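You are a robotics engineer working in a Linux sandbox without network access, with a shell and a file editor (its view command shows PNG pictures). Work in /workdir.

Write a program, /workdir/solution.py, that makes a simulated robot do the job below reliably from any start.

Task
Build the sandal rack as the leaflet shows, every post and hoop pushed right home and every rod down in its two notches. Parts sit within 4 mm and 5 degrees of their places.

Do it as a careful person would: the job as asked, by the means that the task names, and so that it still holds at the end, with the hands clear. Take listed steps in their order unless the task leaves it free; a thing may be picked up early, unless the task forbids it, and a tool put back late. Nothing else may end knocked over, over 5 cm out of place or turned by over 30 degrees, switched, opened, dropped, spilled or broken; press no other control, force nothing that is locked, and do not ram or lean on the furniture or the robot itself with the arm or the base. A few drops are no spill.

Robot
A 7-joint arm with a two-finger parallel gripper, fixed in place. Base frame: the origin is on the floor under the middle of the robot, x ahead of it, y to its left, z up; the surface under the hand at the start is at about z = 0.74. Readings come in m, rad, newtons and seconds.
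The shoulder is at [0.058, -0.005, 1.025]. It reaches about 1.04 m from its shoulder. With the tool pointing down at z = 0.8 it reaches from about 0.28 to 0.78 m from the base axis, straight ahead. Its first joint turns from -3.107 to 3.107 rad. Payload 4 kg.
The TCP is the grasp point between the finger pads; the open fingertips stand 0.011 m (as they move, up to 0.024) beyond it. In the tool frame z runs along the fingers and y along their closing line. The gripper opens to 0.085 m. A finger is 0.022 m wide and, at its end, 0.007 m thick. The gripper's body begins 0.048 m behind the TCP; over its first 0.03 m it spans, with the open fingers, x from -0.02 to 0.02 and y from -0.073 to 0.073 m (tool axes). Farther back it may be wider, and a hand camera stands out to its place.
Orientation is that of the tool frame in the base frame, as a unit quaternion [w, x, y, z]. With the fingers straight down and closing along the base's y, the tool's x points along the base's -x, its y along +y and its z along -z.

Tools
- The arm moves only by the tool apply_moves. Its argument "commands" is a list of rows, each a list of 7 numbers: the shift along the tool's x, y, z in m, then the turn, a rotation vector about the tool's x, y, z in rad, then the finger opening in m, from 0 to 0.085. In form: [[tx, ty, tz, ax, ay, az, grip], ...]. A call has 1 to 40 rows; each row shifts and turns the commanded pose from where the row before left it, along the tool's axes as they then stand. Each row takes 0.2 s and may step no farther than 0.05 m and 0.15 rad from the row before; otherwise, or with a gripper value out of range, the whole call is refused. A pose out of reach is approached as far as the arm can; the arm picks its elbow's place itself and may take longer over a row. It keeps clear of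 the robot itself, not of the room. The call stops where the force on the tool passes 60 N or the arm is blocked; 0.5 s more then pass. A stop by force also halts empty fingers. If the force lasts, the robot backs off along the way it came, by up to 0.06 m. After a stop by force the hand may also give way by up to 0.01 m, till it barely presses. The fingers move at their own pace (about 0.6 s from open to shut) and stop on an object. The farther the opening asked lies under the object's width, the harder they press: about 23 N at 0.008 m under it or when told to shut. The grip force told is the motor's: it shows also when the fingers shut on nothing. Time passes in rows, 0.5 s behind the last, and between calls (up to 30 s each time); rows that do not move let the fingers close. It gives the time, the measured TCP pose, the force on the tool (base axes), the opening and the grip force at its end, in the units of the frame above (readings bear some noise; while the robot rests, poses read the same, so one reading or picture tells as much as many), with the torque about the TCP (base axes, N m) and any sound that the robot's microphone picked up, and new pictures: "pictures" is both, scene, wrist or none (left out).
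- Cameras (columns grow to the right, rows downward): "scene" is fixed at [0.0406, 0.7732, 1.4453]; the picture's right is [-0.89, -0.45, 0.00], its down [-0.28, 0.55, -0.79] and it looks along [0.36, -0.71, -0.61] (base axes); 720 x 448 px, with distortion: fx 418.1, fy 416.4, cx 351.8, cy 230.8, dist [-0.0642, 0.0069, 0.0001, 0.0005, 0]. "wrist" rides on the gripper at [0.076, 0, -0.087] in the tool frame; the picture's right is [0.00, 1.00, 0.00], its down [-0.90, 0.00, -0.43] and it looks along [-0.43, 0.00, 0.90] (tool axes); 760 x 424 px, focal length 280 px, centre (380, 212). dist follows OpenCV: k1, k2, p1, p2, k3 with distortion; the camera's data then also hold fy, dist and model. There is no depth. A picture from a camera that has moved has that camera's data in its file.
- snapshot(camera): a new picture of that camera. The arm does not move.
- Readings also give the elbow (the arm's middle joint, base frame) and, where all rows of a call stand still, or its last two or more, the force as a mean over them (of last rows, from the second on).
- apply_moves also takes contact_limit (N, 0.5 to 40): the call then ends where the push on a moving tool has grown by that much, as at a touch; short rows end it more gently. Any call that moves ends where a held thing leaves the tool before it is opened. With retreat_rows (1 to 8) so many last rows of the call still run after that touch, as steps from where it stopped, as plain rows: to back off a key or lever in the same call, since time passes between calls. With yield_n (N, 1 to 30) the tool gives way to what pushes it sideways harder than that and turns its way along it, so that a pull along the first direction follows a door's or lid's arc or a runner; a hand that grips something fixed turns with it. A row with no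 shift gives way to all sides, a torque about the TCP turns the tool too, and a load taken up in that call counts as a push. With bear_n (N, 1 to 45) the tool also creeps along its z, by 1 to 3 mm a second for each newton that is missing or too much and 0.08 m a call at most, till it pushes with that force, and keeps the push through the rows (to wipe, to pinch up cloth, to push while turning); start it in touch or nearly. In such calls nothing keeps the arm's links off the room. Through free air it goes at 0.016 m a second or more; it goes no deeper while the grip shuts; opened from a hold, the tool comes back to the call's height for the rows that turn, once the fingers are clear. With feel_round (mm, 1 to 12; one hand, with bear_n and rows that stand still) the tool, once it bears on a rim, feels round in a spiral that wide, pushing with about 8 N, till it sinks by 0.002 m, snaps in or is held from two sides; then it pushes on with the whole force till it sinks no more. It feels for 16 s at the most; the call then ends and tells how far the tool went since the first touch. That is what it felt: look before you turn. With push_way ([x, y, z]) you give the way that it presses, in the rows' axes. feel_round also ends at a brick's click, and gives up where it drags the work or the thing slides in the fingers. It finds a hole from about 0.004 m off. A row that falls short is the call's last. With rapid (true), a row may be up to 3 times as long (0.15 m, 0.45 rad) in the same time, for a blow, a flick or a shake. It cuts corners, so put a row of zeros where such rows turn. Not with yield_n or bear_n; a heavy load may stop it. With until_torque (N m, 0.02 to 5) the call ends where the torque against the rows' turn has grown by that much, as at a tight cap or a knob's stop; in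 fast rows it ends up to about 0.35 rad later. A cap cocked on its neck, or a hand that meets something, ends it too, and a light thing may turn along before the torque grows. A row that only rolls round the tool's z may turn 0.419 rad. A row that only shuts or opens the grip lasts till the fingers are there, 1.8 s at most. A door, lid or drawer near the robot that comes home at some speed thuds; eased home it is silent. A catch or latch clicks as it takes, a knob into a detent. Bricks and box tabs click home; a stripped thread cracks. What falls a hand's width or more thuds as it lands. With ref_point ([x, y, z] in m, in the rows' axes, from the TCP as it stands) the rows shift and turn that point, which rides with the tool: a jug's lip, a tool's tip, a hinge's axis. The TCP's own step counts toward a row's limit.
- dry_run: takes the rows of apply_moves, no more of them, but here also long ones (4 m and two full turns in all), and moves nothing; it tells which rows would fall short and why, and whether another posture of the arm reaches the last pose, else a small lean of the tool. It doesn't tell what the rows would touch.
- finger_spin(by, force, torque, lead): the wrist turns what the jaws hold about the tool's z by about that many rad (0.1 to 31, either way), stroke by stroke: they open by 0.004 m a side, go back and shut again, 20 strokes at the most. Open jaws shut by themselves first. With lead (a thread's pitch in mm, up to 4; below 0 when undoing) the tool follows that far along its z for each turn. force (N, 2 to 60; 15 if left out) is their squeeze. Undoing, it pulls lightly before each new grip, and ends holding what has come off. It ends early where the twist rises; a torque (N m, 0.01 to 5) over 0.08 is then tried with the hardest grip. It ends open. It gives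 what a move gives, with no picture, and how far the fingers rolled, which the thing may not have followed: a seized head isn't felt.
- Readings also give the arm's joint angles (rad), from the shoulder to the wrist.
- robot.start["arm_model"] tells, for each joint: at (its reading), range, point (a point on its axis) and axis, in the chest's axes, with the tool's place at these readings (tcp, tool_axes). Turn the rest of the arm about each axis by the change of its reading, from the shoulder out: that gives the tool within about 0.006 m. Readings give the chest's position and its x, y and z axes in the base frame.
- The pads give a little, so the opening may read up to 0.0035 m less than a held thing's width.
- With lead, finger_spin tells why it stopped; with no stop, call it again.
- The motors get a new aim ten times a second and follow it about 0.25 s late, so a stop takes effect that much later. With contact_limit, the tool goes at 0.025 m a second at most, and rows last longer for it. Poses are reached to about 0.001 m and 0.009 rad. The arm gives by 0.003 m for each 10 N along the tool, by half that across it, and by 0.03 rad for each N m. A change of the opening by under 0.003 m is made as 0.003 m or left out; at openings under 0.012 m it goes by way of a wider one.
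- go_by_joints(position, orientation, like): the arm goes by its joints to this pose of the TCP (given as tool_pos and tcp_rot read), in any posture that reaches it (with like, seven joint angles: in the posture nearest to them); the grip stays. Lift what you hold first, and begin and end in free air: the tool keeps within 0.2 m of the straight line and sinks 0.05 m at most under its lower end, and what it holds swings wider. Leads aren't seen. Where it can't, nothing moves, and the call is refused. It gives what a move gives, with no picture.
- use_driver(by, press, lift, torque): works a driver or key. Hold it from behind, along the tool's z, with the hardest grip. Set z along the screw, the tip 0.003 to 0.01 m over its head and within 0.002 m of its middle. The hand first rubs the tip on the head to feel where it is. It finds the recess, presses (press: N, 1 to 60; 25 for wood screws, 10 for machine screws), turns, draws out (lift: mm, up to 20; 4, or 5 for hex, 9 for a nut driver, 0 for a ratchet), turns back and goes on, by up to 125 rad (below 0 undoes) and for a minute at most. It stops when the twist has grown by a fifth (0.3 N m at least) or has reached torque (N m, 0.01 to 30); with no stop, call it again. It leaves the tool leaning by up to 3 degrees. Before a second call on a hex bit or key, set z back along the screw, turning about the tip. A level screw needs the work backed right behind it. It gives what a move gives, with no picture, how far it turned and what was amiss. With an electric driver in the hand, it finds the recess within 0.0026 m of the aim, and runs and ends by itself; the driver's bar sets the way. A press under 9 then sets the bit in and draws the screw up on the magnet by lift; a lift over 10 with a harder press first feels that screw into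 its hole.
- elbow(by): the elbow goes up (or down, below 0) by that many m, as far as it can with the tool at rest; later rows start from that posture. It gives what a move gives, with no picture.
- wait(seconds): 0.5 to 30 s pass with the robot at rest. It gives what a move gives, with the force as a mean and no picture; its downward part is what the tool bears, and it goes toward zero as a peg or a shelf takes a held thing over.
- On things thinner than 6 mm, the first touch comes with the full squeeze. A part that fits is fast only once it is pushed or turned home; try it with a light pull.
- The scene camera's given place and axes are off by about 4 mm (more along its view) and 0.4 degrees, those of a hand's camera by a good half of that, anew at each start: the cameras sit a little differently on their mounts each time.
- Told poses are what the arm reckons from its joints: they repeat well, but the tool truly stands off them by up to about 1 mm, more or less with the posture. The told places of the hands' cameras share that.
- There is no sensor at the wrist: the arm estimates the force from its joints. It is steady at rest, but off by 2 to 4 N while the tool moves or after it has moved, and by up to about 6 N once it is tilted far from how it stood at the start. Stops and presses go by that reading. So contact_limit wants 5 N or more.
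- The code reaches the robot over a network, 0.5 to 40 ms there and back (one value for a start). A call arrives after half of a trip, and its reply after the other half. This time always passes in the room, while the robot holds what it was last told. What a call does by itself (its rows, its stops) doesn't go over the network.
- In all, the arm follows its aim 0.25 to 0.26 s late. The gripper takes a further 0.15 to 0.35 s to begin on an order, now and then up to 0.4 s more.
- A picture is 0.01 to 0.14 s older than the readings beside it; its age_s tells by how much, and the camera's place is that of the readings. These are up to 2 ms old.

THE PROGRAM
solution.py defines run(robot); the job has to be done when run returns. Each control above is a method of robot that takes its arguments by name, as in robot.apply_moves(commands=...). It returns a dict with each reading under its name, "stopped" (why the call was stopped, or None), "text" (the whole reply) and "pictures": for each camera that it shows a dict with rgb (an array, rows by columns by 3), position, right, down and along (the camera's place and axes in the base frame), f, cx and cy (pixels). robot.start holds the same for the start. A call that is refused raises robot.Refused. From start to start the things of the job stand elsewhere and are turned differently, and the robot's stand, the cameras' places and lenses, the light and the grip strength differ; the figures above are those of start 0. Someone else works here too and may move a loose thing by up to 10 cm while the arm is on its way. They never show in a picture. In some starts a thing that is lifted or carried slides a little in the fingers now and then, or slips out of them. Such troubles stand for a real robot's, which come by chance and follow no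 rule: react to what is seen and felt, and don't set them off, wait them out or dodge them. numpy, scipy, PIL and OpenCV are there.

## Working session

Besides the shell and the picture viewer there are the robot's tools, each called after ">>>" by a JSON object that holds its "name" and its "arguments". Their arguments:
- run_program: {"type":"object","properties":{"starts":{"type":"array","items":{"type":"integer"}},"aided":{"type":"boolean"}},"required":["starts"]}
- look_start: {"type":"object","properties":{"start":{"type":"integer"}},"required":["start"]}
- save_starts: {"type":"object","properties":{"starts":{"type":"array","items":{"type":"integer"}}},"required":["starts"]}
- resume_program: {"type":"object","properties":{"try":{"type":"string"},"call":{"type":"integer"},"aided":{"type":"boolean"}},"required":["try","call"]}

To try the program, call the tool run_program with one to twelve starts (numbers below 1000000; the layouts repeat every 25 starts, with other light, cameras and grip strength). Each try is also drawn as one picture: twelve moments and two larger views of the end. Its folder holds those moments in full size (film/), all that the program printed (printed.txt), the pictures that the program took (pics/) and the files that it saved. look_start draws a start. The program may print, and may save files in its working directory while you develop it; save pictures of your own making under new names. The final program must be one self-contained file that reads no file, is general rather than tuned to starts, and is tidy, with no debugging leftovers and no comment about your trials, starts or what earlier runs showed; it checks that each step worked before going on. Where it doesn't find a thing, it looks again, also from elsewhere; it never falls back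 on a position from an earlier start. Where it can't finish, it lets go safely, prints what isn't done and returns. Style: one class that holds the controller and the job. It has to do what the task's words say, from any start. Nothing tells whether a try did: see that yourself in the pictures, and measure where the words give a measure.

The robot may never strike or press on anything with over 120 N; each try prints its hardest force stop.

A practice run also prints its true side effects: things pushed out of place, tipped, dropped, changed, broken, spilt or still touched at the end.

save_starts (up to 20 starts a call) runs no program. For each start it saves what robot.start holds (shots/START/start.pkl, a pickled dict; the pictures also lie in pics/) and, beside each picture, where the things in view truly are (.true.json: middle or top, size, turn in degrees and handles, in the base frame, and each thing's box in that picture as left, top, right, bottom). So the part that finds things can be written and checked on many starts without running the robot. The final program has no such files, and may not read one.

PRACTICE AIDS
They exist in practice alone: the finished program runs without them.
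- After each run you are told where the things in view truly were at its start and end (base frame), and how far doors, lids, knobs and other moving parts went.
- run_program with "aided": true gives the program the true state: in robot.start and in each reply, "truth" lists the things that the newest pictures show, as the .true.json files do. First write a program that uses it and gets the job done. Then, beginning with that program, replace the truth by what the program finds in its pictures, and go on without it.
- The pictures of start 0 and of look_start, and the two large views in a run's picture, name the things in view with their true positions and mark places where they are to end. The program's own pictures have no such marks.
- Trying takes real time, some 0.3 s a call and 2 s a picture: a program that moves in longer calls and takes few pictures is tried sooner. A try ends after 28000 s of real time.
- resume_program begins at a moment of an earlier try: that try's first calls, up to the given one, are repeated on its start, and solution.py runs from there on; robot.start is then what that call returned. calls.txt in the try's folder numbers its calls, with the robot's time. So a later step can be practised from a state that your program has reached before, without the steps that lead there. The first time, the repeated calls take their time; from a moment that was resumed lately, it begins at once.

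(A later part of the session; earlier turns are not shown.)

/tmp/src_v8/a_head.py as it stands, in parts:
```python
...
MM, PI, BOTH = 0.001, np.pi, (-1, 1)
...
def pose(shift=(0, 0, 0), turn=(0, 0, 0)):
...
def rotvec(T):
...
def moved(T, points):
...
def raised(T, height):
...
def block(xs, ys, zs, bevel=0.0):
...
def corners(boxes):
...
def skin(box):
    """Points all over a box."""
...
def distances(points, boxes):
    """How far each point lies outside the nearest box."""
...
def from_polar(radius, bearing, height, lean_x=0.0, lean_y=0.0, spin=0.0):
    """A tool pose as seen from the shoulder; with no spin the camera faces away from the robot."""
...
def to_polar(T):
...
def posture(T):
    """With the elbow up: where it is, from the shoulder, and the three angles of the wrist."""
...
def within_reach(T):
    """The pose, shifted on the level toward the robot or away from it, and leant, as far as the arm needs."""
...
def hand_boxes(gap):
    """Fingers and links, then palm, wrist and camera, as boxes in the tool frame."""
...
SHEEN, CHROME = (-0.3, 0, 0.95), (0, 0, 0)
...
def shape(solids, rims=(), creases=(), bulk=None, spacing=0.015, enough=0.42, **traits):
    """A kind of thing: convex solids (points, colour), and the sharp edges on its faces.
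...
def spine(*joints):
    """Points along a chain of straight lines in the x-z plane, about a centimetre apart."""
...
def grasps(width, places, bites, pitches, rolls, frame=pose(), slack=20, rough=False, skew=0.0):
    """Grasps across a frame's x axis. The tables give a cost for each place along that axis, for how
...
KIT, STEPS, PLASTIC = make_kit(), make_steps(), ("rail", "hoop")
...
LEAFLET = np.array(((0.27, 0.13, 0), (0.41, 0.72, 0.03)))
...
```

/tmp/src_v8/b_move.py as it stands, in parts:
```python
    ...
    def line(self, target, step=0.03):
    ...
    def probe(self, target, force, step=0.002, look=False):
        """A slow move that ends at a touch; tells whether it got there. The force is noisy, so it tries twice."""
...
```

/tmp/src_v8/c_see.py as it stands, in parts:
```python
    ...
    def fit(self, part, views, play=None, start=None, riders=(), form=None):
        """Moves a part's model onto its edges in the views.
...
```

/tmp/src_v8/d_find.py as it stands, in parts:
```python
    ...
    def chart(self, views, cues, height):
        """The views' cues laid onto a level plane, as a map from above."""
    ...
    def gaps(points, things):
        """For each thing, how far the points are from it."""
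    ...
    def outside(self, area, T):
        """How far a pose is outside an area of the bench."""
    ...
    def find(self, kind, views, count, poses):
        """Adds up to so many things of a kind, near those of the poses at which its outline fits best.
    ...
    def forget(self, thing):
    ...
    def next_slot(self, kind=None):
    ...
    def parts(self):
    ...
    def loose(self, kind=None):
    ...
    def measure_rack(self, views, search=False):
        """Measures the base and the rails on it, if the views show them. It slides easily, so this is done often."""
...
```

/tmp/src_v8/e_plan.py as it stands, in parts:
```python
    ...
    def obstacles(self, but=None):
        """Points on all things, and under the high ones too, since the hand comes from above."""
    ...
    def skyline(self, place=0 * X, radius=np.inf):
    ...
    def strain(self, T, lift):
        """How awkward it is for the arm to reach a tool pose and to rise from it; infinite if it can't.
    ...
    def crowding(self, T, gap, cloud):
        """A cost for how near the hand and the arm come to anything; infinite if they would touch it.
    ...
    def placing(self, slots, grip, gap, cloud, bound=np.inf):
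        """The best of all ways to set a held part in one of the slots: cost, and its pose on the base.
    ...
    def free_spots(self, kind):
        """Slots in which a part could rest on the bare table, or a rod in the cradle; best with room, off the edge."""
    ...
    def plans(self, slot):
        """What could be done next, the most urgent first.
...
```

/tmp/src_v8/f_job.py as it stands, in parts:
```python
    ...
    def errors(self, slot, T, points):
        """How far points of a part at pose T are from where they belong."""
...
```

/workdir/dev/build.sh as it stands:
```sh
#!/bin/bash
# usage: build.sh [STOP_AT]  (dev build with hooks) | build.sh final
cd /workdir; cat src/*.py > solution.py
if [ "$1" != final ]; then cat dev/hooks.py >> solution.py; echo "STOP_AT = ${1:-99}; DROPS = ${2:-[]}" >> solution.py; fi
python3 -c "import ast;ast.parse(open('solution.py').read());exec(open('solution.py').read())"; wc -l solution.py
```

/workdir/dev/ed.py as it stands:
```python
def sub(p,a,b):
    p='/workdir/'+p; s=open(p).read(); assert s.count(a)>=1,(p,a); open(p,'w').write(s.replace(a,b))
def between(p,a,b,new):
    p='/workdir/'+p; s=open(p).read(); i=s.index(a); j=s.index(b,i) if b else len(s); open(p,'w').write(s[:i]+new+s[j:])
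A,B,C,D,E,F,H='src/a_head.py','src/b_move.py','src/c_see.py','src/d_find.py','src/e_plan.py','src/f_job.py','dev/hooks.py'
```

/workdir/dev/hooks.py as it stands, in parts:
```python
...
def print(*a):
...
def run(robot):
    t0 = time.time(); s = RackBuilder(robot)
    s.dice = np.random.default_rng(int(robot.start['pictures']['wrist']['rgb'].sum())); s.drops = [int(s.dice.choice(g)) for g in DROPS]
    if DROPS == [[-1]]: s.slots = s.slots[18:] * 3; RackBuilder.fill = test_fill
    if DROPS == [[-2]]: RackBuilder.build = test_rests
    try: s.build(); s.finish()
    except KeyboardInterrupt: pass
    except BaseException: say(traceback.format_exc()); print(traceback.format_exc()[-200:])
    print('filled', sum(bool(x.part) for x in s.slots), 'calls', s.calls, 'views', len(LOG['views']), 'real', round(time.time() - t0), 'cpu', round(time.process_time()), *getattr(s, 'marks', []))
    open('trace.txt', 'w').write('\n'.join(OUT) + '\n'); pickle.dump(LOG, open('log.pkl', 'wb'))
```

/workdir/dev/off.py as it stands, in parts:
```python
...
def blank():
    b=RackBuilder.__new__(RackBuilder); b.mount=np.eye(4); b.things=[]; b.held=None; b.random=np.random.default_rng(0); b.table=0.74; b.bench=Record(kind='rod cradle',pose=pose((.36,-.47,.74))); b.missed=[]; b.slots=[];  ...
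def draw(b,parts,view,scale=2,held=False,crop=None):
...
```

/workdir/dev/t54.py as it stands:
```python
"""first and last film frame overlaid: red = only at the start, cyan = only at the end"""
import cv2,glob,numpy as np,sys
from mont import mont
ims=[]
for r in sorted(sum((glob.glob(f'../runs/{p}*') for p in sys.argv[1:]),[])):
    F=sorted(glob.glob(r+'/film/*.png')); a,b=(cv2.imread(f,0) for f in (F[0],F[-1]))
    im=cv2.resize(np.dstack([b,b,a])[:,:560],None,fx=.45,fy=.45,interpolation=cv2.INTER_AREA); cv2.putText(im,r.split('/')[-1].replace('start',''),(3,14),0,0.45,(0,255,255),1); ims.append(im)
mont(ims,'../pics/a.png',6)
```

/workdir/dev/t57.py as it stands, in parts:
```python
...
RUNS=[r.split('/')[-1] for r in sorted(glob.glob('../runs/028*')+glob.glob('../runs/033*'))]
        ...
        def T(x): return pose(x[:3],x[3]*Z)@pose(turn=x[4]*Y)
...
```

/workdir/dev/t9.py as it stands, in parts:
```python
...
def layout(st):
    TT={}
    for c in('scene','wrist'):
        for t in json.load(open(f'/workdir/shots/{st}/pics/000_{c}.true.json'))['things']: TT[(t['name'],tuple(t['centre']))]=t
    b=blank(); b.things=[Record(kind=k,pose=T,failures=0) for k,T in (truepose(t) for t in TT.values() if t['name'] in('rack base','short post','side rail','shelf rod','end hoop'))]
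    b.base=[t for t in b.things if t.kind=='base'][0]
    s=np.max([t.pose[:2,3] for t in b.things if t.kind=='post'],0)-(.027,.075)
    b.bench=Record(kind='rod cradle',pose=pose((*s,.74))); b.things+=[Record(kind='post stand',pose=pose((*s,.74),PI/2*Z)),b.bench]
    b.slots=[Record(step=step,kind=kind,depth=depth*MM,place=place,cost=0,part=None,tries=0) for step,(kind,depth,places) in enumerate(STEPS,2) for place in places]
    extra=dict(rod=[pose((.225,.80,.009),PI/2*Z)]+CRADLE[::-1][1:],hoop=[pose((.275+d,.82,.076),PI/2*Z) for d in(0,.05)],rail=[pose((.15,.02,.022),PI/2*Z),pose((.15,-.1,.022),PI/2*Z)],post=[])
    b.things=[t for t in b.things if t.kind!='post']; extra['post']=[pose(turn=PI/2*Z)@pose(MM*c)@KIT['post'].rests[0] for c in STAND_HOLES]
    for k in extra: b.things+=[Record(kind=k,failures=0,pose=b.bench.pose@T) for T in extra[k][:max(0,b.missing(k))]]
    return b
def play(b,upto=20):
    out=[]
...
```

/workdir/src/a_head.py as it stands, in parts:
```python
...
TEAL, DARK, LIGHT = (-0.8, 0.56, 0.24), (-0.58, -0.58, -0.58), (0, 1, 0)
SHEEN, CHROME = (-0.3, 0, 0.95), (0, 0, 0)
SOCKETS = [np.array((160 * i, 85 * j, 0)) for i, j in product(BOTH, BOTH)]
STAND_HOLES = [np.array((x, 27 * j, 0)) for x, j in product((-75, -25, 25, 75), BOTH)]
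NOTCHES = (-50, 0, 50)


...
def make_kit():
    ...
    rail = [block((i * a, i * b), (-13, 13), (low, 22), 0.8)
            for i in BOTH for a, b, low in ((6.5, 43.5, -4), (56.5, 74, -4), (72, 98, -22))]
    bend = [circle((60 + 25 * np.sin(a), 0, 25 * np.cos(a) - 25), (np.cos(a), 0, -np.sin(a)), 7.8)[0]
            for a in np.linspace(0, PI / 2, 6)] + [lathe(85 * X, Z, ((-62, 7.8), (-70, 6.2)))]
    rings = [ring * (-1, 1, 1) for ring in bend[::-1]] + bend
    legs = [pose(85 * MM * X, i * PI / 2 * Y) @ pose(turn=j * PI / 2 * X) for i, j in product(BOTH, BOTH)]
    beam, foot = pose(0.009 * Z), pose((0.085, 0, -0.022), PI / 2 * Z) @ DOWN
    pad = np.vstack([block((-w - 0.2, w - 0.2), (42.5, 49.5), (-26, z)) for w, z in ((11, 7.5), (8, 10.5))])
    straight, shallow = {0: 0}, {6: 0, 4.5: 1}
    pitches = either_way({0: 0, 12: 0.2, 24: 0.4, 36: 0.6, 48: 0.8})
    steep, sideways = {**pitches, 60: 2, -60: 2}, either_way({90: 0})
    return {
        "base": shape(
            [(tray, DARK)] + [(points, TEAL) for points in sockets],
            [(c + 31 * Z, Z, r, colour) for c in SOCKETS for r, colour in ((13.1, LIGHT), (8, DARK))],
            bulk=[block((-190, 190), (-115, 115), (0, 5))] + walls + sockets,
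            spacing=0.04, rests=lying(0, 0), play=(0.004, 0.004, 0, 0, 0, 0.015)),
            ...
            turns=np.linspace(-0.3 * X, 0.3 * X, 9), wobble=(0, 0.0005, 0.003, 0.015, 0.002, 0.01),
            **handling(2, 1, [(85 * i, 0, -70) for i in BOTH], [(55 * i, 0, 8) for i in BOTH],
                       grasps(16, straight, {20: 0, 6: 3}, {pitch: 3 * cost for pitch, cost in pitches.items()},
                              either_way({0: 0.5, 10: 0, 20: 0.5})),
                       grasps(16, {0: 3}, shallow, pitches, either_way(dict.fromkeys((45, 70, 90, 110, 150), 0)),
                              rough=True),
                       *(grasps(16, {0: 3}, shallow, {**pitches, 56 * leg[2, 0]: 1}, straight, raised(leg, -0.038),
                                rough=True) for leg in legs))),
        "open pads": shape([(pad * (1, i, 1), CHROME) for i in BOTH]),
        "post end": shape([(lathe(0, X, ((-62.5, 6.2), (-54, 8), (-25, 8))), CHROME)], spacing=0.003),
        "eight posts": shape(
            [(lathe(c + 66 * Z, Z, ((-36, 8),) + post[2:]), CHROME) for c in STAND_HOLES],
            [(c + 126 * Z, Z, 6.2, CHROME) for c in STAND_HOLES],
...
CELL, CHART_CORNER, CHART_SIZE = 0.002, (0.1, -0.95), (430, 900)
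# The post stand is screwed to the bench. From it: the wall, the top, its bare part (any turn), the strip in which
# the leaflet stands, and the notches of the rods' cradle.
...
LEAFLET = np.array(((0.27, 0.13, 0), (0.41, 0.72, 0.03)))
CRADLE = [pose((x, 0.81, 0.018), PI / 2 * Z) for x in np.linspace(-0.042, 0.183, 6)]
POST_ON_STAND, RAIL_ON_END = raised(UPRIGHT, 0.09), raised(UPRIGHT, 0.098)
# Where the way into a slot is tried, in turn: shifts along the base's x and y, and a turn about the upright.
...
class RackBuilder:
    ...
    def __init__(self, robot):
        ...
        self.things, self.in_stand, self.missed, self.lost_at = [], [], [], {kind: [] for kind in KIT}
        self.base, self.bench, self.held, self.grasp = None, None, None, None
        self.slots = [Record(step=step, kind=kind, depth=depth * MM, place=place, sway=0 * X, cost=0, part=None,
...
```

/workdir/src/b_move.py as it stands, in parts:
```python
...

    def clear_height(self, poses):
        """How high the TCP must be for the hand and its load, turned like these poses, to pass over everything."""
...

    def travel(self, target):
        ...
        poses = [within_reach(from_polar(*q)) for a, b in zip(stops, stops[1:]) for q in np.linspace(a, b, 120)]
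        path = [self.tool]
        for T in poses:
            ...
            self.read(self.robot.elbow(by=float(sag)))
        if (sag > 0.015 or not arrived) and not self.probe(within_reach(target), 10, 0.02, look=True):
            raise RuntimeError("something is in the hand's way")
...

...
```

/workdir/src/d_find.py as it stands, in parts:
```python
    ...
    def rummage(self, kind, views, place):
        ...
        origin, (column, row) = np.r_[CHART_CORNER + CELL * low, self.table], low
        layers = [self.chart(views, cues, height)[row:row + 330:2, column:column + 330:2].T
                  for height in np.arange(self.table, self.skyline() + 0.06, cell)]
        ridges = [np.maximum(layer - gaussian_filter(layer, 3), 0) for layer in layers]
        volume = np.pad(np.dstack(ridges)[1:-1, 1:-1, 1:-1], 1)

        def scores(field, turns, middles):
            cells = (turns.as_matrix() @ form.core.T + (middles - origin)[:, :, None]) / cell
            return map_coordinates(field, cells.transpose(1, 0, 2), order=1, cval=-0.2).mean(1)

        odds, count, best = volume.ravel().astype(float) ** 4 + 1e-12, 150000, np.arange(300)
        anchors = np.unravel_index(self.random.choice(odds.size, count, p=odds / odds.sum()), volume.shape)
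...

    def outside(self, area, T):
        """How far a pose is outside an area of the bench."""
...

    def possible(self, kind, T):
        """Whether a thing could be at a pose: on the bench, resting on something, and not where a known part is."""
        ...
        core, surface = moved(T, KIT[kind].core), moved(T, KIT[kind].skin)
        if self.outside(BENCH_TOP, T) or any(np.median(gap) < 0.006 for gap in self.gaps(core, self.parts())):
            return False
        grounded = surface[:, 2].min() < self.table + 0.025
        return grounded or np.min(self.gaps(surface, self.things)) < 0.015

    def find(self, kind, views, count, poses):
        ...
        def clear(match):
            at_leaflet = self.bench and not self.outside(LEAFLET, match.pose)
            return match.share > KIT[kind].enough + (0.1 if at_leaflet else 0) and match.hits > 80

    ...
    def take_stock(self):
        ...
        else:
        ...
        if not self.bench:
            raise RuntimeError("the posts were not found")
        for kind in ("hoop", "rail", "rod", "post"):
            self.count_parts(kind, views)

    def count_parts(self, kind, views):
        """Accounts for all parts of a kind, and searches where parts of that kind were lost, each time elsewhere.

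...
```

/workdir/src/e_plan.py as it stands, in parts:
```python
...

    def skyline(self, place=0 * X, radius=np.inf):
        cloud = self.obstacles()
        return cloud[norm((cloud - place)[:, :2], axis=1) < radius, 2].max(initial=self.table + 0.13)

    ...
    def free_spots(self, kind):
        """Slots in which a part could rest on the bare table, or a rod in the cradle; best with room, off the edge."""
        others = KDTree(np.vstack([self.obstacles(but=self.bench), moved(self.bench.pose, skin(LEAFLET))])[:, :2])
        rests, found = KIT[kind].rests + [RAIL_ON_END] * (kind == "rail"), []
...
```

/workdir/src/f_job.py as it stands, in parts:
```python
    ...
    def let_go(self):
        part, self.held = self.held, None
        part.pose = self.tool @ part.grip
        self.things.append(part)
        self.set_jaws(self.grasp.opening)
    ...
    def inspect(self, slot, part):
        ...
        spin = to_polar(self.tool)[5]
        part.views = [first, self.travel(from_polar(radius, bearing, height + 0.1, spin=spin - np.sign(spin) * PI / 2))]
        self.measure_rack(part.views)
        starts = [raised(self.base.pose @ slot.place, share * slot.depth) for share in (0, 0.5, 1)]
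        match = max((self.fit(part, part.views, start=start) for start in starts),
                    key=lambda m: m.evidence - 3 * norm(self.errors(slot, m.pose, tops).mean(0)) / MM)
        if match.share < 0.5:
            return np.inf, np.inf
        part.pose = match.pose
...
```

View /workdir/pics/a.png

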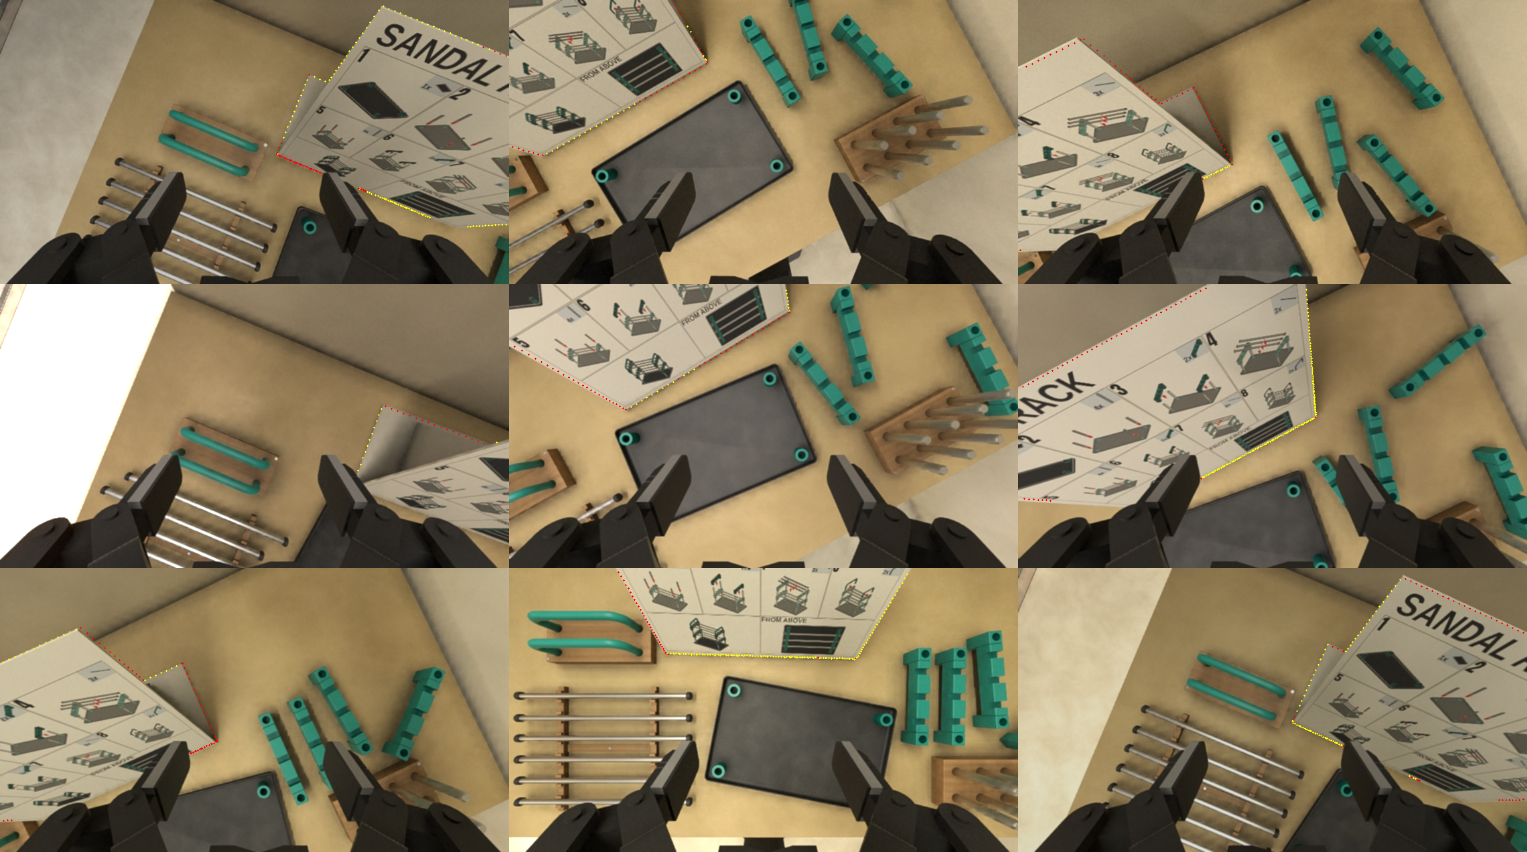

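```bash
cd /workdir/dev; export OMP_NUM_THREADS=1
cat > tt.py <<'EOF'
from ed import *
sub(A,'SHEEN, CHROME = (-0.3, 0, 0.95), (0, 0, 0)','PALE, SHEEN, CHROME = (-0.4, 0, 0.9), (-0.3, 0, 0.95), (0, 0, 0)')
sub(A,'NOTCHES = (-50, 0, 50)\n','NOTCHES, LEAFLET_LEAN = (-50, 0, 50), np.tan(PI / 6)\n')
sub(A,'''    straight, shallow = {0: 0}''','''    card = np.vstack([block(LEAFLET_LEAN * np.array((z - 3, z + 1)), (-210, 210), [z]) for z in (3, 263)])
    stairs = [block(LEAFLET_LEAN * np.array((z, z + 26)), (-210, 210), (z, z + 26)) for z in range(0, 260, 26)]
    straight, shallow = {0: 0}''')
sub(A,'''        "open pads":''','''        "leaflet": shape(
            [(card, PALE), (block((0, 190), (-210, 210), (0, 2)), PALE)], bulk=stairs, spacing=0.05, enough=0.33,
            play=(0.02, 0.02, 0.002, 0.003, 0.005, 0.08), core=spine((0, 0), (150, 260))),
        "open pads":''')
between(A,'# The post stand is screwed','CRADLE =','''# The post stand is screwed to the bench. From it: the wall, the top, its bare part (any turn), the notches of the
# rods' cradle, and places all over the far half, from which the leaflet is searched for.
WALL, BENCH_TOP, BARE_TOP = -0.275, ((-0.135, -0.28), (0.59, 1.07)), ((-0.03, -0.12, -PI), (0.25, 0.52, PI))
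''')
sub(A,'POST_ON_STAND, RAIL_ON_END =','''FAR_HALF = [pose((x, y, 0)) for x, y in product(np.arange(0.2, 0.5, 0.05), np.arange(0, 0.85, 0.04))]
POST_ON_STAND, RAIL_ON_END =''')
sub(A,'self.base, self.bench, self.held, self.grasp = None, None, None, None','self.base = self.bench = self.leaflet = self.held = self.grasp = None')
between(B,'    def clear_height','        path = [self.tool]','''    def extent(self):
        """Points of the hand and its load, in the tool frame."""
        load = [moved(self.held.grip, KIT[self.held.kind].skin)] if self.held else []
        return np.vstack([corners(hand_boxes(self.gap))] + load)

    def clear_height(self, poses):
        """How high the TCP must be for the hand and its load to pass over everything, above these poses."""
        points = self.extent()
        swept, under = np.array([moved(raised(T, -T[2, 3]), points) for T in poses]), self.skyline()
        if self.leaflet:
            x, y, _ = moved(inv(self.leaflet.pose), swept).transpose(2, 0, 1)
            under = np.maximum(under, self.table + np.minimum((x + 0.01) / LEAFLET_LEAN, 0.255) * (abs(y) < 0.24))
        return (under + 0.04 - swept[..., 2]).max()

    def off_wall(self, poses):
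        """The poses, shifted as far as it takes to keep the hand and its load off the wall."""
        points, wall = self.extent(), self.bench.pose[1, 3] + WALL if self.bench else -np.inf
        return [pose(max(wall - T[1, 3] - (points @ T[1, :3]).min(), 0) * Y) @ T for T in poses]

    def travel(self, target):
        """Goes up, round above everything at a moderate radius, and gently down; gives a picture."""
        def along(count):
            return [from_polar(*q) for a, b in zip(stops, stops[1:]) for q in np.linspace(a, b, count)]

        start, end = to_polar(self.tool), to_polar(target)
        stops = np.array((start, start, start, end, end))
        stops[2:4, 0] = np.median((start[0], end[0], 0.45))
        stops[1:, 2] = height = max(self.clear_height(along(16)), min(start[2], end[2]))
        stops[[1, 4], 2] = np.maximum(height, (start[2], end[2]))
        *poses, target = self.off_wall([within_reach(T) for T in along(120) + [target]])
''')
sub(B,'not self.probe(within_reach(target), 10, 0.02, look=True)','not self.probe(target, 10, 0.02, look=True)')
sub(D,'''        layers = [self.chart(views, cues, height)[row:row + 330:2, column:column + 330:2].T
                  for height in np.arange(self.table, self.skyline() + 0.06, cell)]
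''','''        layers = (self.chart(views, cues, height)[row:row + 330:2, column:column + 330:2].T
                  for height in np.arange(self.table, self.skyline() + 0.06, cell))
''')
between(D,'            cells = (turns.as_matrix()','        odds, count','''            R, offsets = turns.as_matrix().transpose(1, 0, 2).copy(), (middles - origin).T
            cells = ((R @ point + offsets) / cell for point in form.core)
            return sum(map_coordinates(field, where, order=1, cval=-0.2) for where in cells)

''')
between(D,'    def outside','    def possible','')
sub(D,'''        if self.outside(BENCH_TOP, T) or any(np.median(gap) < 0.006 for gap in self.gaps(core, self.parts())):
            return False
''','''        place, (low, high) = (T - self.bench.pose)[:2, 3], BENCH_TOP
        taken = any(np.median(gap) < 0.006 for gap in self.gaps(core, self.parts()))
        if taken or (place < low).any() or (place > high).any():
            return False
''')
sub(D,'at_leaflet = self.bench and not self.outside(LEAFLET, match.pose)','at_leaflet = self.leaflet and np.min(self.gaps([match.pose[:3, 3]], [self.leaflet])) < 0.04')
sub(D,'''            raise RuntimeError("the posts were not found")
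''','''            raise RuntimeError("the posts were not found")
        if not self.leaflet:
            self.leaflet = next(iter(self.find("leaflet", views, 1, self.bench.pose @ FAR_HALF)), None)
        if not self.leaflet and self.rounds < 2:
            raise RuntimeError("the leaflet was not found")
''')
sub(E,'''    def skyline(self, place=0 * X, radius=np.inf):
        cloud = self.obstacles()
''','''    def skyline(self, place=0 * X, radius=np.inf):
        cloud = self.obstacles(but=self.leaflet)
''')
sub(E,'KDTree(np.vstack([self.obstacles(but=self.bench), moved(self.bench.pose, skin(LEAFLET))])[:, :2])','KDTree(self.obstacles(but=self.bench)[:, :2])')
between(F,'        part.views = [first, self.travel','        if match.share < 0.5:\n            return np.inf','''        views = [first, self.travel(from_polar(radius, bearing, height + 0.1, spin=spin - np.sign(spin) * PI / 2))]
        self.measure_rack(views)
        starts = [raised(self.base.pose @ slot.place, share * slot.depth) for share in (0, 0.5, 1)]
        match = max((self.fit(part, views, start=start) for start in starts),
                    key=lambda m: m.evidence - 3 * norm(self.errors(slot, m.pose, tops).mean(0)) / MM)
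''')
sub(F,'''        part.pose = self.tool @ part.grip
        self.things.append(part)''','''        part.pose, part.views = self.tool @ part.grip, []
        self.things.append(part)''')
sub('dev/off.py','b.held=None;','b.held=b.leaflet=None;')
sub(H,"'cpu', round(time.process_time()),","'cpu', round(time.process_time()), 'MB', __import__('resource').getrusage(0).ru_maxrss // 1000,")
EOF
python3 tt.py; cat > t60.py <<'EOF'
from t57 import *
out={}
for run in RUNS[int(sys.argv[1])::2]:
    b,U=load(run); t=time.time()
    f=b.find('leaflet',U[:8],1,b.bench.pose@FAR_HALF)
    if not f: print(run,'NONE'); continue
    m=b.fit(f[0],U[:8]); out[int(run[-4:])%25]=m.pose
    print(run[-4:],(m.pose[:3,3]*1e3).round(),rotvec(m.pose)*1e3//1,round(m.share,2),m.hits,round(time.time()-t),flush=True)
pickle.dump(out,open(f'leaf{sys.argv[1]}.pkl','wb'))
EOF
python3 t60.py 1 > /tmp/a1.txt & python3 t60.py 0; wait; cat /tmp/a1.txt; python3 t55.py
```

```text
5015 [709.  -9. 743.] [  0.  -2. 112.] 0.91 336 11
5017 [684. -35. 744.] [  0.  -8. -37.] 0.88 309 12
5019 [ 664. -193.  743.] [ -1. -12.  41.] 0.88 331 11
5021 [ 662. -109.  743.] [  -1.   -7. -107.] 0.9 335 12
5023 [694. -95. 744.] [ 0.  1. 31.] 0.88 319 11
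5025 [ 733. -102.  744.] [ 0.  0. -5.] 0.97 329 12
7002 [756. -31. 745.] [ -1.   0. -36.] 0.96 290 10
7004 [674. -58. 743.] [  0. -11.  30.] 0.9 307 14
7006 [695. -46. 744.] [-3.  5. 48.] 0.86 303 12
7008 [ 668. -118.  743.] [  0. -10. -31.] 0.89 330 13
7010 [680.   9. 742.] [  0. -11. -33.] 0.86 286 11
7012 [722. -18. 744.] [  0.   1. -81.] 0.91 298 14
5016 [714.  49. 744.] [  0.  -2. -11.] 0.93 285 10
5018 [650.  75. 743.] [  1.  -6. -72.] 0.89 362 11
5020 [645.  50. 743.] [ -1.  -5. 167.] 0.93 398 10
5022 [662. -23. 742.] [ 0. -9. 95.] 0.9 311 13
5024 [718. -12. 746.] [  1.  -2. -33.] 0.9 292 12
5026 [667. -20. 742.] [ -1. -11.  36.] 0.84 283 12
7003 [782. -43. 745.] [-2.  4. -1.] 0.97 267 11
7005 [666. -86. 743.] [-1. -8. 13.] 0.87 300 13
7007 [714. -75. 745.] [ -2.   6. 132.] 0.91 301 15
7009 [646. -83. 744.] [ -1. -11.  67.] 0.89 358 12
7011 [ 615. -134.  744.] [  1.  -2. -65.] 0.91 409 13
7013 [690.   4. 745.] [ 0. -6. 21.] 0.84 285 12
rss 169.66
rummage rail [0, 106] 25 s rss 273
guesses rail [0, 44] 3 s rss 273
rummage rod [0, 107] 22 s rss 276
guesses rod [0, 40] 2 s rss 276
rack [0, 30] 12 s rss 276
mount [0, 52] 3 s rss 276
plan [1, 5] 8 s rss 276
plan [1, 48] 20 s rss 276
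```

```bash
cd /workdir/dev; export OMP_NUM_THREADS=1; cat > tt.py <<'EOF'
from ed import *
sub(A,'np.array((z - 3, z + 1)), (-210, 210), [z]) for z in (3, 263)','np.array((z - 6, z - 2)), (-210, 210), [z]) for z in (6, 266)')
sub(A,'(-210, 210), (0, 2)), PALE)], bulk=stairs, spacing=0.05, enough=0.33','(-210, 210), (2, 5)), PALE)], bulk=stairs, spacing=0.05, enough=0.5')
sub('dev/t9.py','''    return b
def play''','''    LF={**pickle.load(open('/workdir/dev/leaf0.pkl','rb')),**pickle.load(open('/workdir/dev/leaf1.pkl','rb'))}
    b.leaflet=Record(kind='leaflet',pose=LF.get(st,b.bench.pose@pose((.36,.44,0)))); b.things.append(b.leaflet)
    return b
def play''')
EOF
python3 tt.py; cat > t61.py <<'EOF'
"""carries: nearest approach to the leaflet without / with the fix, also with the part turned half round"""
from t9 import *
def carry(b,a,z,fix):
    L=b.leaflet; b.tool=a; P=[]
    def move(poses,look=False): P.extend(poses); b.tool=poses[-1]; b.elbow=posture(b.tool)[0]
    def probe(T,*a,**k): P.extend(b.line(T,.02)); return True
    b.move,b.probe,b.view=move,probe,None; th=b.things
    if not fix: b.leaflet=None; b.things=[t for t in th if t is not L]
    b.travel(z); b.leaflet,b.things=L,th
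    return min(b.gaps(moved(T,b.extent()),[L])[0].min() for T in P),max(T[2,3] for T in P)
for st in range(int(sys.argv[1]),25,2):
    b=layout(st); out=[]; worst=[1,1]; t0=time.time()
    for it in range(50):
        slot=b.next_slot()
        if not slot: break
        p=next(filter(None,b.plans(slot)),None)
        if not p: out.append('FAIL'); break
        part=p.part; D=b.base.pose@b.placing(p.spots or [slot],p.grasp.grip,p.grasp.opening,p.cloud)[1]; b.forget(part)
        b.held,part.grip,b.gap=part,p.grasp.grip,p.grasp.width
        for flip in (0,PI) if part.kind!='post' else (0,):
            z=raised(D@pose(turn=flip*Z)@inv(part.grip),.06)
            if flip and b.strain(z,0)==np.inf: continue
            (d0,h0),(d1,h1)=(carry(b,raised(p.tool,.04),z,f) for f in(0,1)); worst=np.minimum(worst,(d0,d1))
            if h1>h0+.01 and not flip: out.append(f'{part.kind}+{(h1-h0)*1e3:.0f}')
        b.held=None; b.things.append(part); part.pose=D
        if p.spots: out.append(f'R{part.kind}{p.cost:.1f}')
        else:
            slot.part=part
            if p.cost>6: out.append(f'{part.kind}{p.cost:.1f}')
    print(st,f'{time.time()-t0:.0f}s',(worst*1e3).round(),*out,flush=True)
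EOF
python3 t61.py 1 > /tmp/a1.txt 2>&1 & python3 t61.py 0; wait; cat /tmp/a1.txt; python3 - <<'EOF'
import json,numpy as np
print([np.round(json.load(open(f'/workdir/shots/{s}/pics/000_scene.json'))['position'][:2],2).tolist() for s in range(25)])
EOF
```

```text
0 20s [93. 93.] Rrail9.2 Rrod11.5
2 17s [48. 48.] rail7.1 Rrod12.5
4 17s [36. 36.] Rrod11.4
6 17s [67. 67.] Rrod12.3
8 19s [42. 42.] Rrail8.4 Rrod11.4
10 15s [39. 39.] Rrod12.3
12 16s [80. 80.] rail7.3 Rrod11.4
14 17s [72. 72.] Rrod11.5
16 12s [64. 64.]
18 17s [56. 56.] Rrod12.3
20 24s [48. 48.] FAIL
22 18s [53. 53.] Rrod11.7
24 17s [45. 45.] Rrod12.6
1 20s [52. 52.] Rrail8.5 Rrod12.9
3 16s [100. 100.] Rrod11.6
5 20s [65. 65.] Rrail8.3 Rrod11.3
7 18s [59. 59.] Rrail8.4 Rrod11.3
9 19s [37. 37.] Rrail9.0 Rrod12.2
11 18s [23. 23.] Rrail10.0 Rrod12.4
13 18s [47. 47.] Rrail11.2 Rrod12.5
15 20s [57. 57.] Rrail7.2 Rrod12.6
17 18s [74. 74.] Rrod11.8
19 18s [55. 55.] rail8.7 Rrod12.5
21 18s [42. 42.] Rrod12.4
23 12s [79. 79.] rail7.1
[[0.04, 0.77], [-0.17, 0.78], [0.02, 1.05], [0.03, 0.75], [-0.06, 0.81], [0.02, -0.0], [0.05, -0.6], [0.01, 0.78], [0.07, -0.38], [-0.14, 0.58], [-0.13, -0.6], [0.01, 0.47], [0.14, 1.07], [0.17, -0.14], [-0.07, 0.72], [0.04, 0.8], [-0.44, 1.31], [-0.1, -0.67], [0.07, 0.88], [-0.19, 0.75], [0.07, -0.54], [0.03, 0.75], [-0.09, 0.69], [0.06, 0.63], [-0.1, -0.55]]
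```

```bash
cd /workdir/dev; export OMP_NUM_THREADS=1; cat > t62.py <<'EOF'
import sys; sys.argv=['',"25"]
from t61 import *
b=layout(9); play(b,6); slot=b.slots[6]; part=b.loose('rod')[0]; b.forget(part)
g=KIT['rod'].grasps[0]; b.held,part.grip,b.gap=part,g.grip,g.width
print([carry(b,from_polar(.5223,.59,.809,spin=.99),from_polar(.522,-.434,.952,spin=-1.14),f) for f in (0,1)])
b=layout(20); print(play(b)); slot=b.next_slot(); print([s is slot for s in b.slots].index(True), b.base.pose@slot.place, b.leaflet.pose)
EOF
python3 t62.py
```

```text
[(np.float64(0.0), np.float64(0.9531992173859785)), (np.float64(0.004349099878441037), np.float64(1.0243576117332756))]
['FAIL rod [array([0.58, 0.38, 0.75])]']
17 [[ 0.    1.    0.    0.51]
 [-1.    0.    0.   -0.01]
 [ 0.    0.    1.    1.01]
 [ 0.    0.    0.    1.  ]] [[ 0.99 -0.17 -0.    0.64]
 [ 0.17  0.99 -0.    0.05]
 [ 0.   -0.    1.    0.74]
 [ 0.    0.    0.    1.  ]]
```

```bash
cd /workdir/dev; export OMP_NUM_THREADS=1; cat > t62.py <<'EOF'
import sys; sys.argv=['',"25"]
from t61 import *
b=layout(9); play(b,6); slot=b.slots[6]; part=b.loose('rod')[0]; b.forget(part)
g=KIT['rod'].grasps[0]; b.held,part.grip,b.gap=part,g.grip,g.width; print(g.grip)
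b.tool=from_polar(.5223,.59,.809,spin=.99); b.view=None; b.probe=lambda *a,**k:True
def move(P,look=False):
    b.tool=P[-1]; b.elbow=posture(b.tool)[0]
    for T in P[::2]:
        d=b.gaps(moved(T,b.extent()),[b.leaflet])[0]; print(to_polar(T),round(d.min()*1e3),moved(inv(b.leaflet.pose)@T,b.extent()[d.argmin()])*1e3)
b.move=move; b.travel(from_polar(.522,-.434,.952,spin=-1.14))
b=layout(20); play(b); slot=b.next_slot(); part=b.loose('rod')[0]; cloud=b.obstacles(but=part); print(part.pose[:3,3]*1e3, len(b.free_spots('rod')))
O=[]
for tw,g in product(KIT['rod'].twins,KIT['rod'].grasps):
    T=part.pose@tw@g.tool
    if abs(g.frame[0,3])>.13 and T[2,2]<-.8: O.append((b.crowding(T,g.opening,cloud),b.strain(T,.14),g.cost,*T[:3,3]))
O=np.array(O); print(O[np.argsort(O[:,0])[:5]]); print(O[np.argsort(O[:,:3].sum(1))[:5]])
EOF
python3 t62.py; python3 - <<'EOF'
import json
for c in('scene','wrist'): print([(t['centre'],t['yaw']) for t in json.load(open(f'/workdir/shots/20/pics/000_{c}.true.json'))['things'] if 'rod' in t['name']])
EOF
grep -h "find rod" ../runs/0*_start20/trace.txt | head -2
```

```text
[[ 1.    0.    0.    0.  ]
 [-0.   -1.    0.    0.  ]
 [-0.   -0.   -1.    0.01]
 [ 0.    0.    0.    1.  ]]
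[ 0.52  0.59  0.84 -0.   -0.    0.99] 137 [-126.51  206.29   77.44]
[ 0.52  0.59  0.9  -0.   -0.    0.99] 166 [-125.85  206.23  138.96]
[ 0.52  0.59  0.96 -0.   -0.    0.99] 196 [-125.2   206.17  200.49]
[ 0.52  0.59  1.02 -0.   -0.    0.99] 226 [-124.54  206.11  262.02]
[ 0.52  0.52  1.02 -0.   -0.    0.85] 220 [-46.66 313.71 332.3 ]
[ 0.52  0.45  1.02 -0.   -0.    0.7 ] 197 [-22.64 304.7  332.03]
[ 0.52  0.38  1.02 -0.   -0.    0.56] 173 [-14.66 256.81 331.9 ]
[ 0.52  0.31  1.02 -0.   -0.    0.42] 144 [ 24.35 315.87 263.54]
[ 0.52  0.25  1.02 -0.   -0.    0.27] 81 [100.55 283.78 259.7 ]
[ 0.52  0.18  1.02 -0.   -0.    0.13] 12 [124.35 214.34 259.38]
[ 0.52  0.11  1.02 -0.    0.   -0.01] 5 [130.37 139.57 259.24]
[ 0.52  0.04  1.02 -0.    0.   -0.16] 6 [128.94  82.56 259.2 ]
[ 0.52 -0.03  1.02 -0.    0.   -0.3 ] 18 [117.35   8.74 259.26]
[ 0.52 -0.1   1.02 -0.    0.   -0.44] 35 [ 95.52 -62.03 259.42]
[ 0.52 -0.17  1.02 -0.    0.   -0.59] 61 [  64.24 -127.99  259.69]
[ 0.52 -0.24  1.02 -0.    0.   -0.73] 96 [  24.62 -187.62  260.06]
[ 0.52 -0.3   1.02 -0.    0.   -0.87] 140 [ -21.94 -239.61  260.5 ]
[ 0.52 -0.37  1.02 -0.    0.   -1.01] 183 [ -34.3  -113.02  331.76]
[ 0.52 -0.43  1.02 -0.    0.   -1.14] 196 [ -49.18 -113.62  331.92]
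[585. 380. 749.] 6
[[0.    inf 8.9  0.58 0.54 0.77]
 [0.    inf 8.7  0.58 0.54 0.77]
 [0.    inf 8.7  0.58 0.54 0.77]
 [0.    inf 9.1  0.58 0.54 0.77]
 [0.    inf 9.1  0.58 0.54 0.77]]
[[ inf 0.13 6.75 0.58 0.25 0.76]
 [ inf 0.43 6.95 0.58 0.24 0.76]
 [ inf 0.26 6.95 0.58 0.25 0.76]
 [ inf 1.27 7.15 0.58 0.24 0.77]
 [ inf 0.7  7.15 0.58 0.25 0.77]]
[([0.288, 0.336, 0.749], -90.0), ([0.363, 0.39, 0.758], -90.0), ([0.408, 0.39, 0.758], -90.0)]
[([0.288, 0.336, 0.749], -90.0), ([0.363, 0.39, 0.758], -90.0), ([0.408, 0.39, 0.758], -90.0)]
  find rod 6 [[288, 337, 749, 0.95, 212.0], [364, 390, 757, 0.94, 204.0], [454, 391, 757, 0.92, 380.0], [544, 390, 757, 0.91, 419.0], [496, 391, 757, 0.85, 331.0], [409, 390, 757, 0.74, 205.0]] views 1
  find rod 6 [[288, 336, 750, 0.96, 216.0], [543, 390, 757, 0.91, 399.0], [364, 390, 757, 0.91, 220.0], [496, 390, 757, 0.9, 356.0], [453, 390, 757, 0.9, 326.0], [408, 390, 758, 0.8, 218.0]] views 1
```

```bash
cd /workdir/dev; export OMP_NUM_THREADS=1; cat > tt.py <<'EOF'
from ed import *
between(A,'    stairs =','    straight, shallow','''    # The leaflet slides back at a touch, so its outer 2 cm don't bar the fingers from a part that lies against it.
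    stairs = [block(20 + LEAFLET_LEAN * np.array((z, z + 26)), (-190, 190), (z, z + 26)) for z in range(0, 260, 26)]
''')
sub(B,'(x + 0.01) / LEAFLET_LEAN, 0.255) * (abs(y) < 0.24)','(x + 0.02) / LEAFLET_LEAN, 0.255) * (abs(y) < 0.25)')
sub(B,'along(16)','along(40)')
sub(D,'[self.leaflet])) < 0.04','[self.leaflet])) < 0.06')
sub('dev/t61.py','b.gaps(moved(T,b.extent()),[L])[0].min()','distances(moved(inv(L.pose@pose(.003*Z,PI/6*Y))@T,b.extent()),np.array([((0,-.21,0),(.1,.21,.3))])).min()')
EOF
python3 tt.py; cat > t62.py <<'EOF'
import sys; sys.argv=['',"25"]
from t61 import *
b=layout(9); play(b,6); slot=b.slots[6]; part=b.loose('rod')[0]; b.forget(part)
g=KIT['rod'].grasps[0]; b.held,part.grip,b.gap=part,g.grip,g.width; t=time.time()
print([carry(b,from_polar(.5223,.59,.809,spin=.99),from_polar(.522,-.434,.952,spin=-1.14),f) for f in (0,1)],time.time()-t)
EOF
python3 t62.py; python3 t61.py 1 > /tmp/a1.txt 2>&1 & python3 t61.py 0; wait; cat /tmp/a1.txt; python3 t60.py 1 > /tmp/a1.txt & python3 t60.py 0 | awk '{printf "%s ",$(NF-2)}'; wait; awk '{printf "%s ",$(NF-2)}' /tmp/a1.txt
```

```text
[(np.float64(0.0), np.float64(0.9531992173859785)), (np.float64(0.023822635767410928), np.float64(1.0422381145742792))] 0.17708086967468262
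0 18s [103. 103.] Rrail9.2 Rrod11.5
2 15s [59. 59.] rail7.1 Rrod12.5
4 15s [37. 37.] Rrod11.4
6 15s [74. 74.] Rrod12.3
8 22s [53. 53.] Rrail8.4 Rrod11.4
10 26s [39. 39.] Rrod12.1
12 27s [91. 91.] rail7.3 Rrod11.4
14 24s [84. 84.] Rrod11.5
16 17s [72. 72.]
18 22s [66. 66.] Rrod12.3
20 27s [33. 33.] Rrod13.3
22 28s [64. 64.] Rrod11.7
24 25s [57. 57.] Rrod12.6
1 18s [62. 62.] Rrail8.5 Rrod12.9
3 15s [108. 108.] Rrod11.6
5 18s [75. 75.] Rrail8.3 Rrod11.3
7 16s [70. 70.] Rrail8.4 Rrod11.3
9 23s [45. 45.] Rrail9.0 Rrod12.2
11 40s [33. 33.] Rrail9.4 Rrod12.4
13 28s [50. 50.] Rrail11.2 Rrod12.5
15 28s [58. 58.] Rrail7.2 Rrod12.6
17 32s [83. 83.] Rrod11.8
19 28s [66. 66.] rail8.7 Rrod12.5
21 31s [52. 52.] Rrod12.4
23 20s [90. 90.] rail7.1
0.92 0.84 0.86 0.88 0.87 0.98 0.94 0.87 0.8 0.85 0.81 0.93 0.93 0.88 0.91 0.89 0.88 0.81 0.96 0.86 0.9 0.89 0.9 0.8 
```

```bash
cd /workdir; rm -rf /tmp/src_v9a; cp -r src /tmp/src_v9a; dev/build.sh
```

```text
1596 solution.py
```

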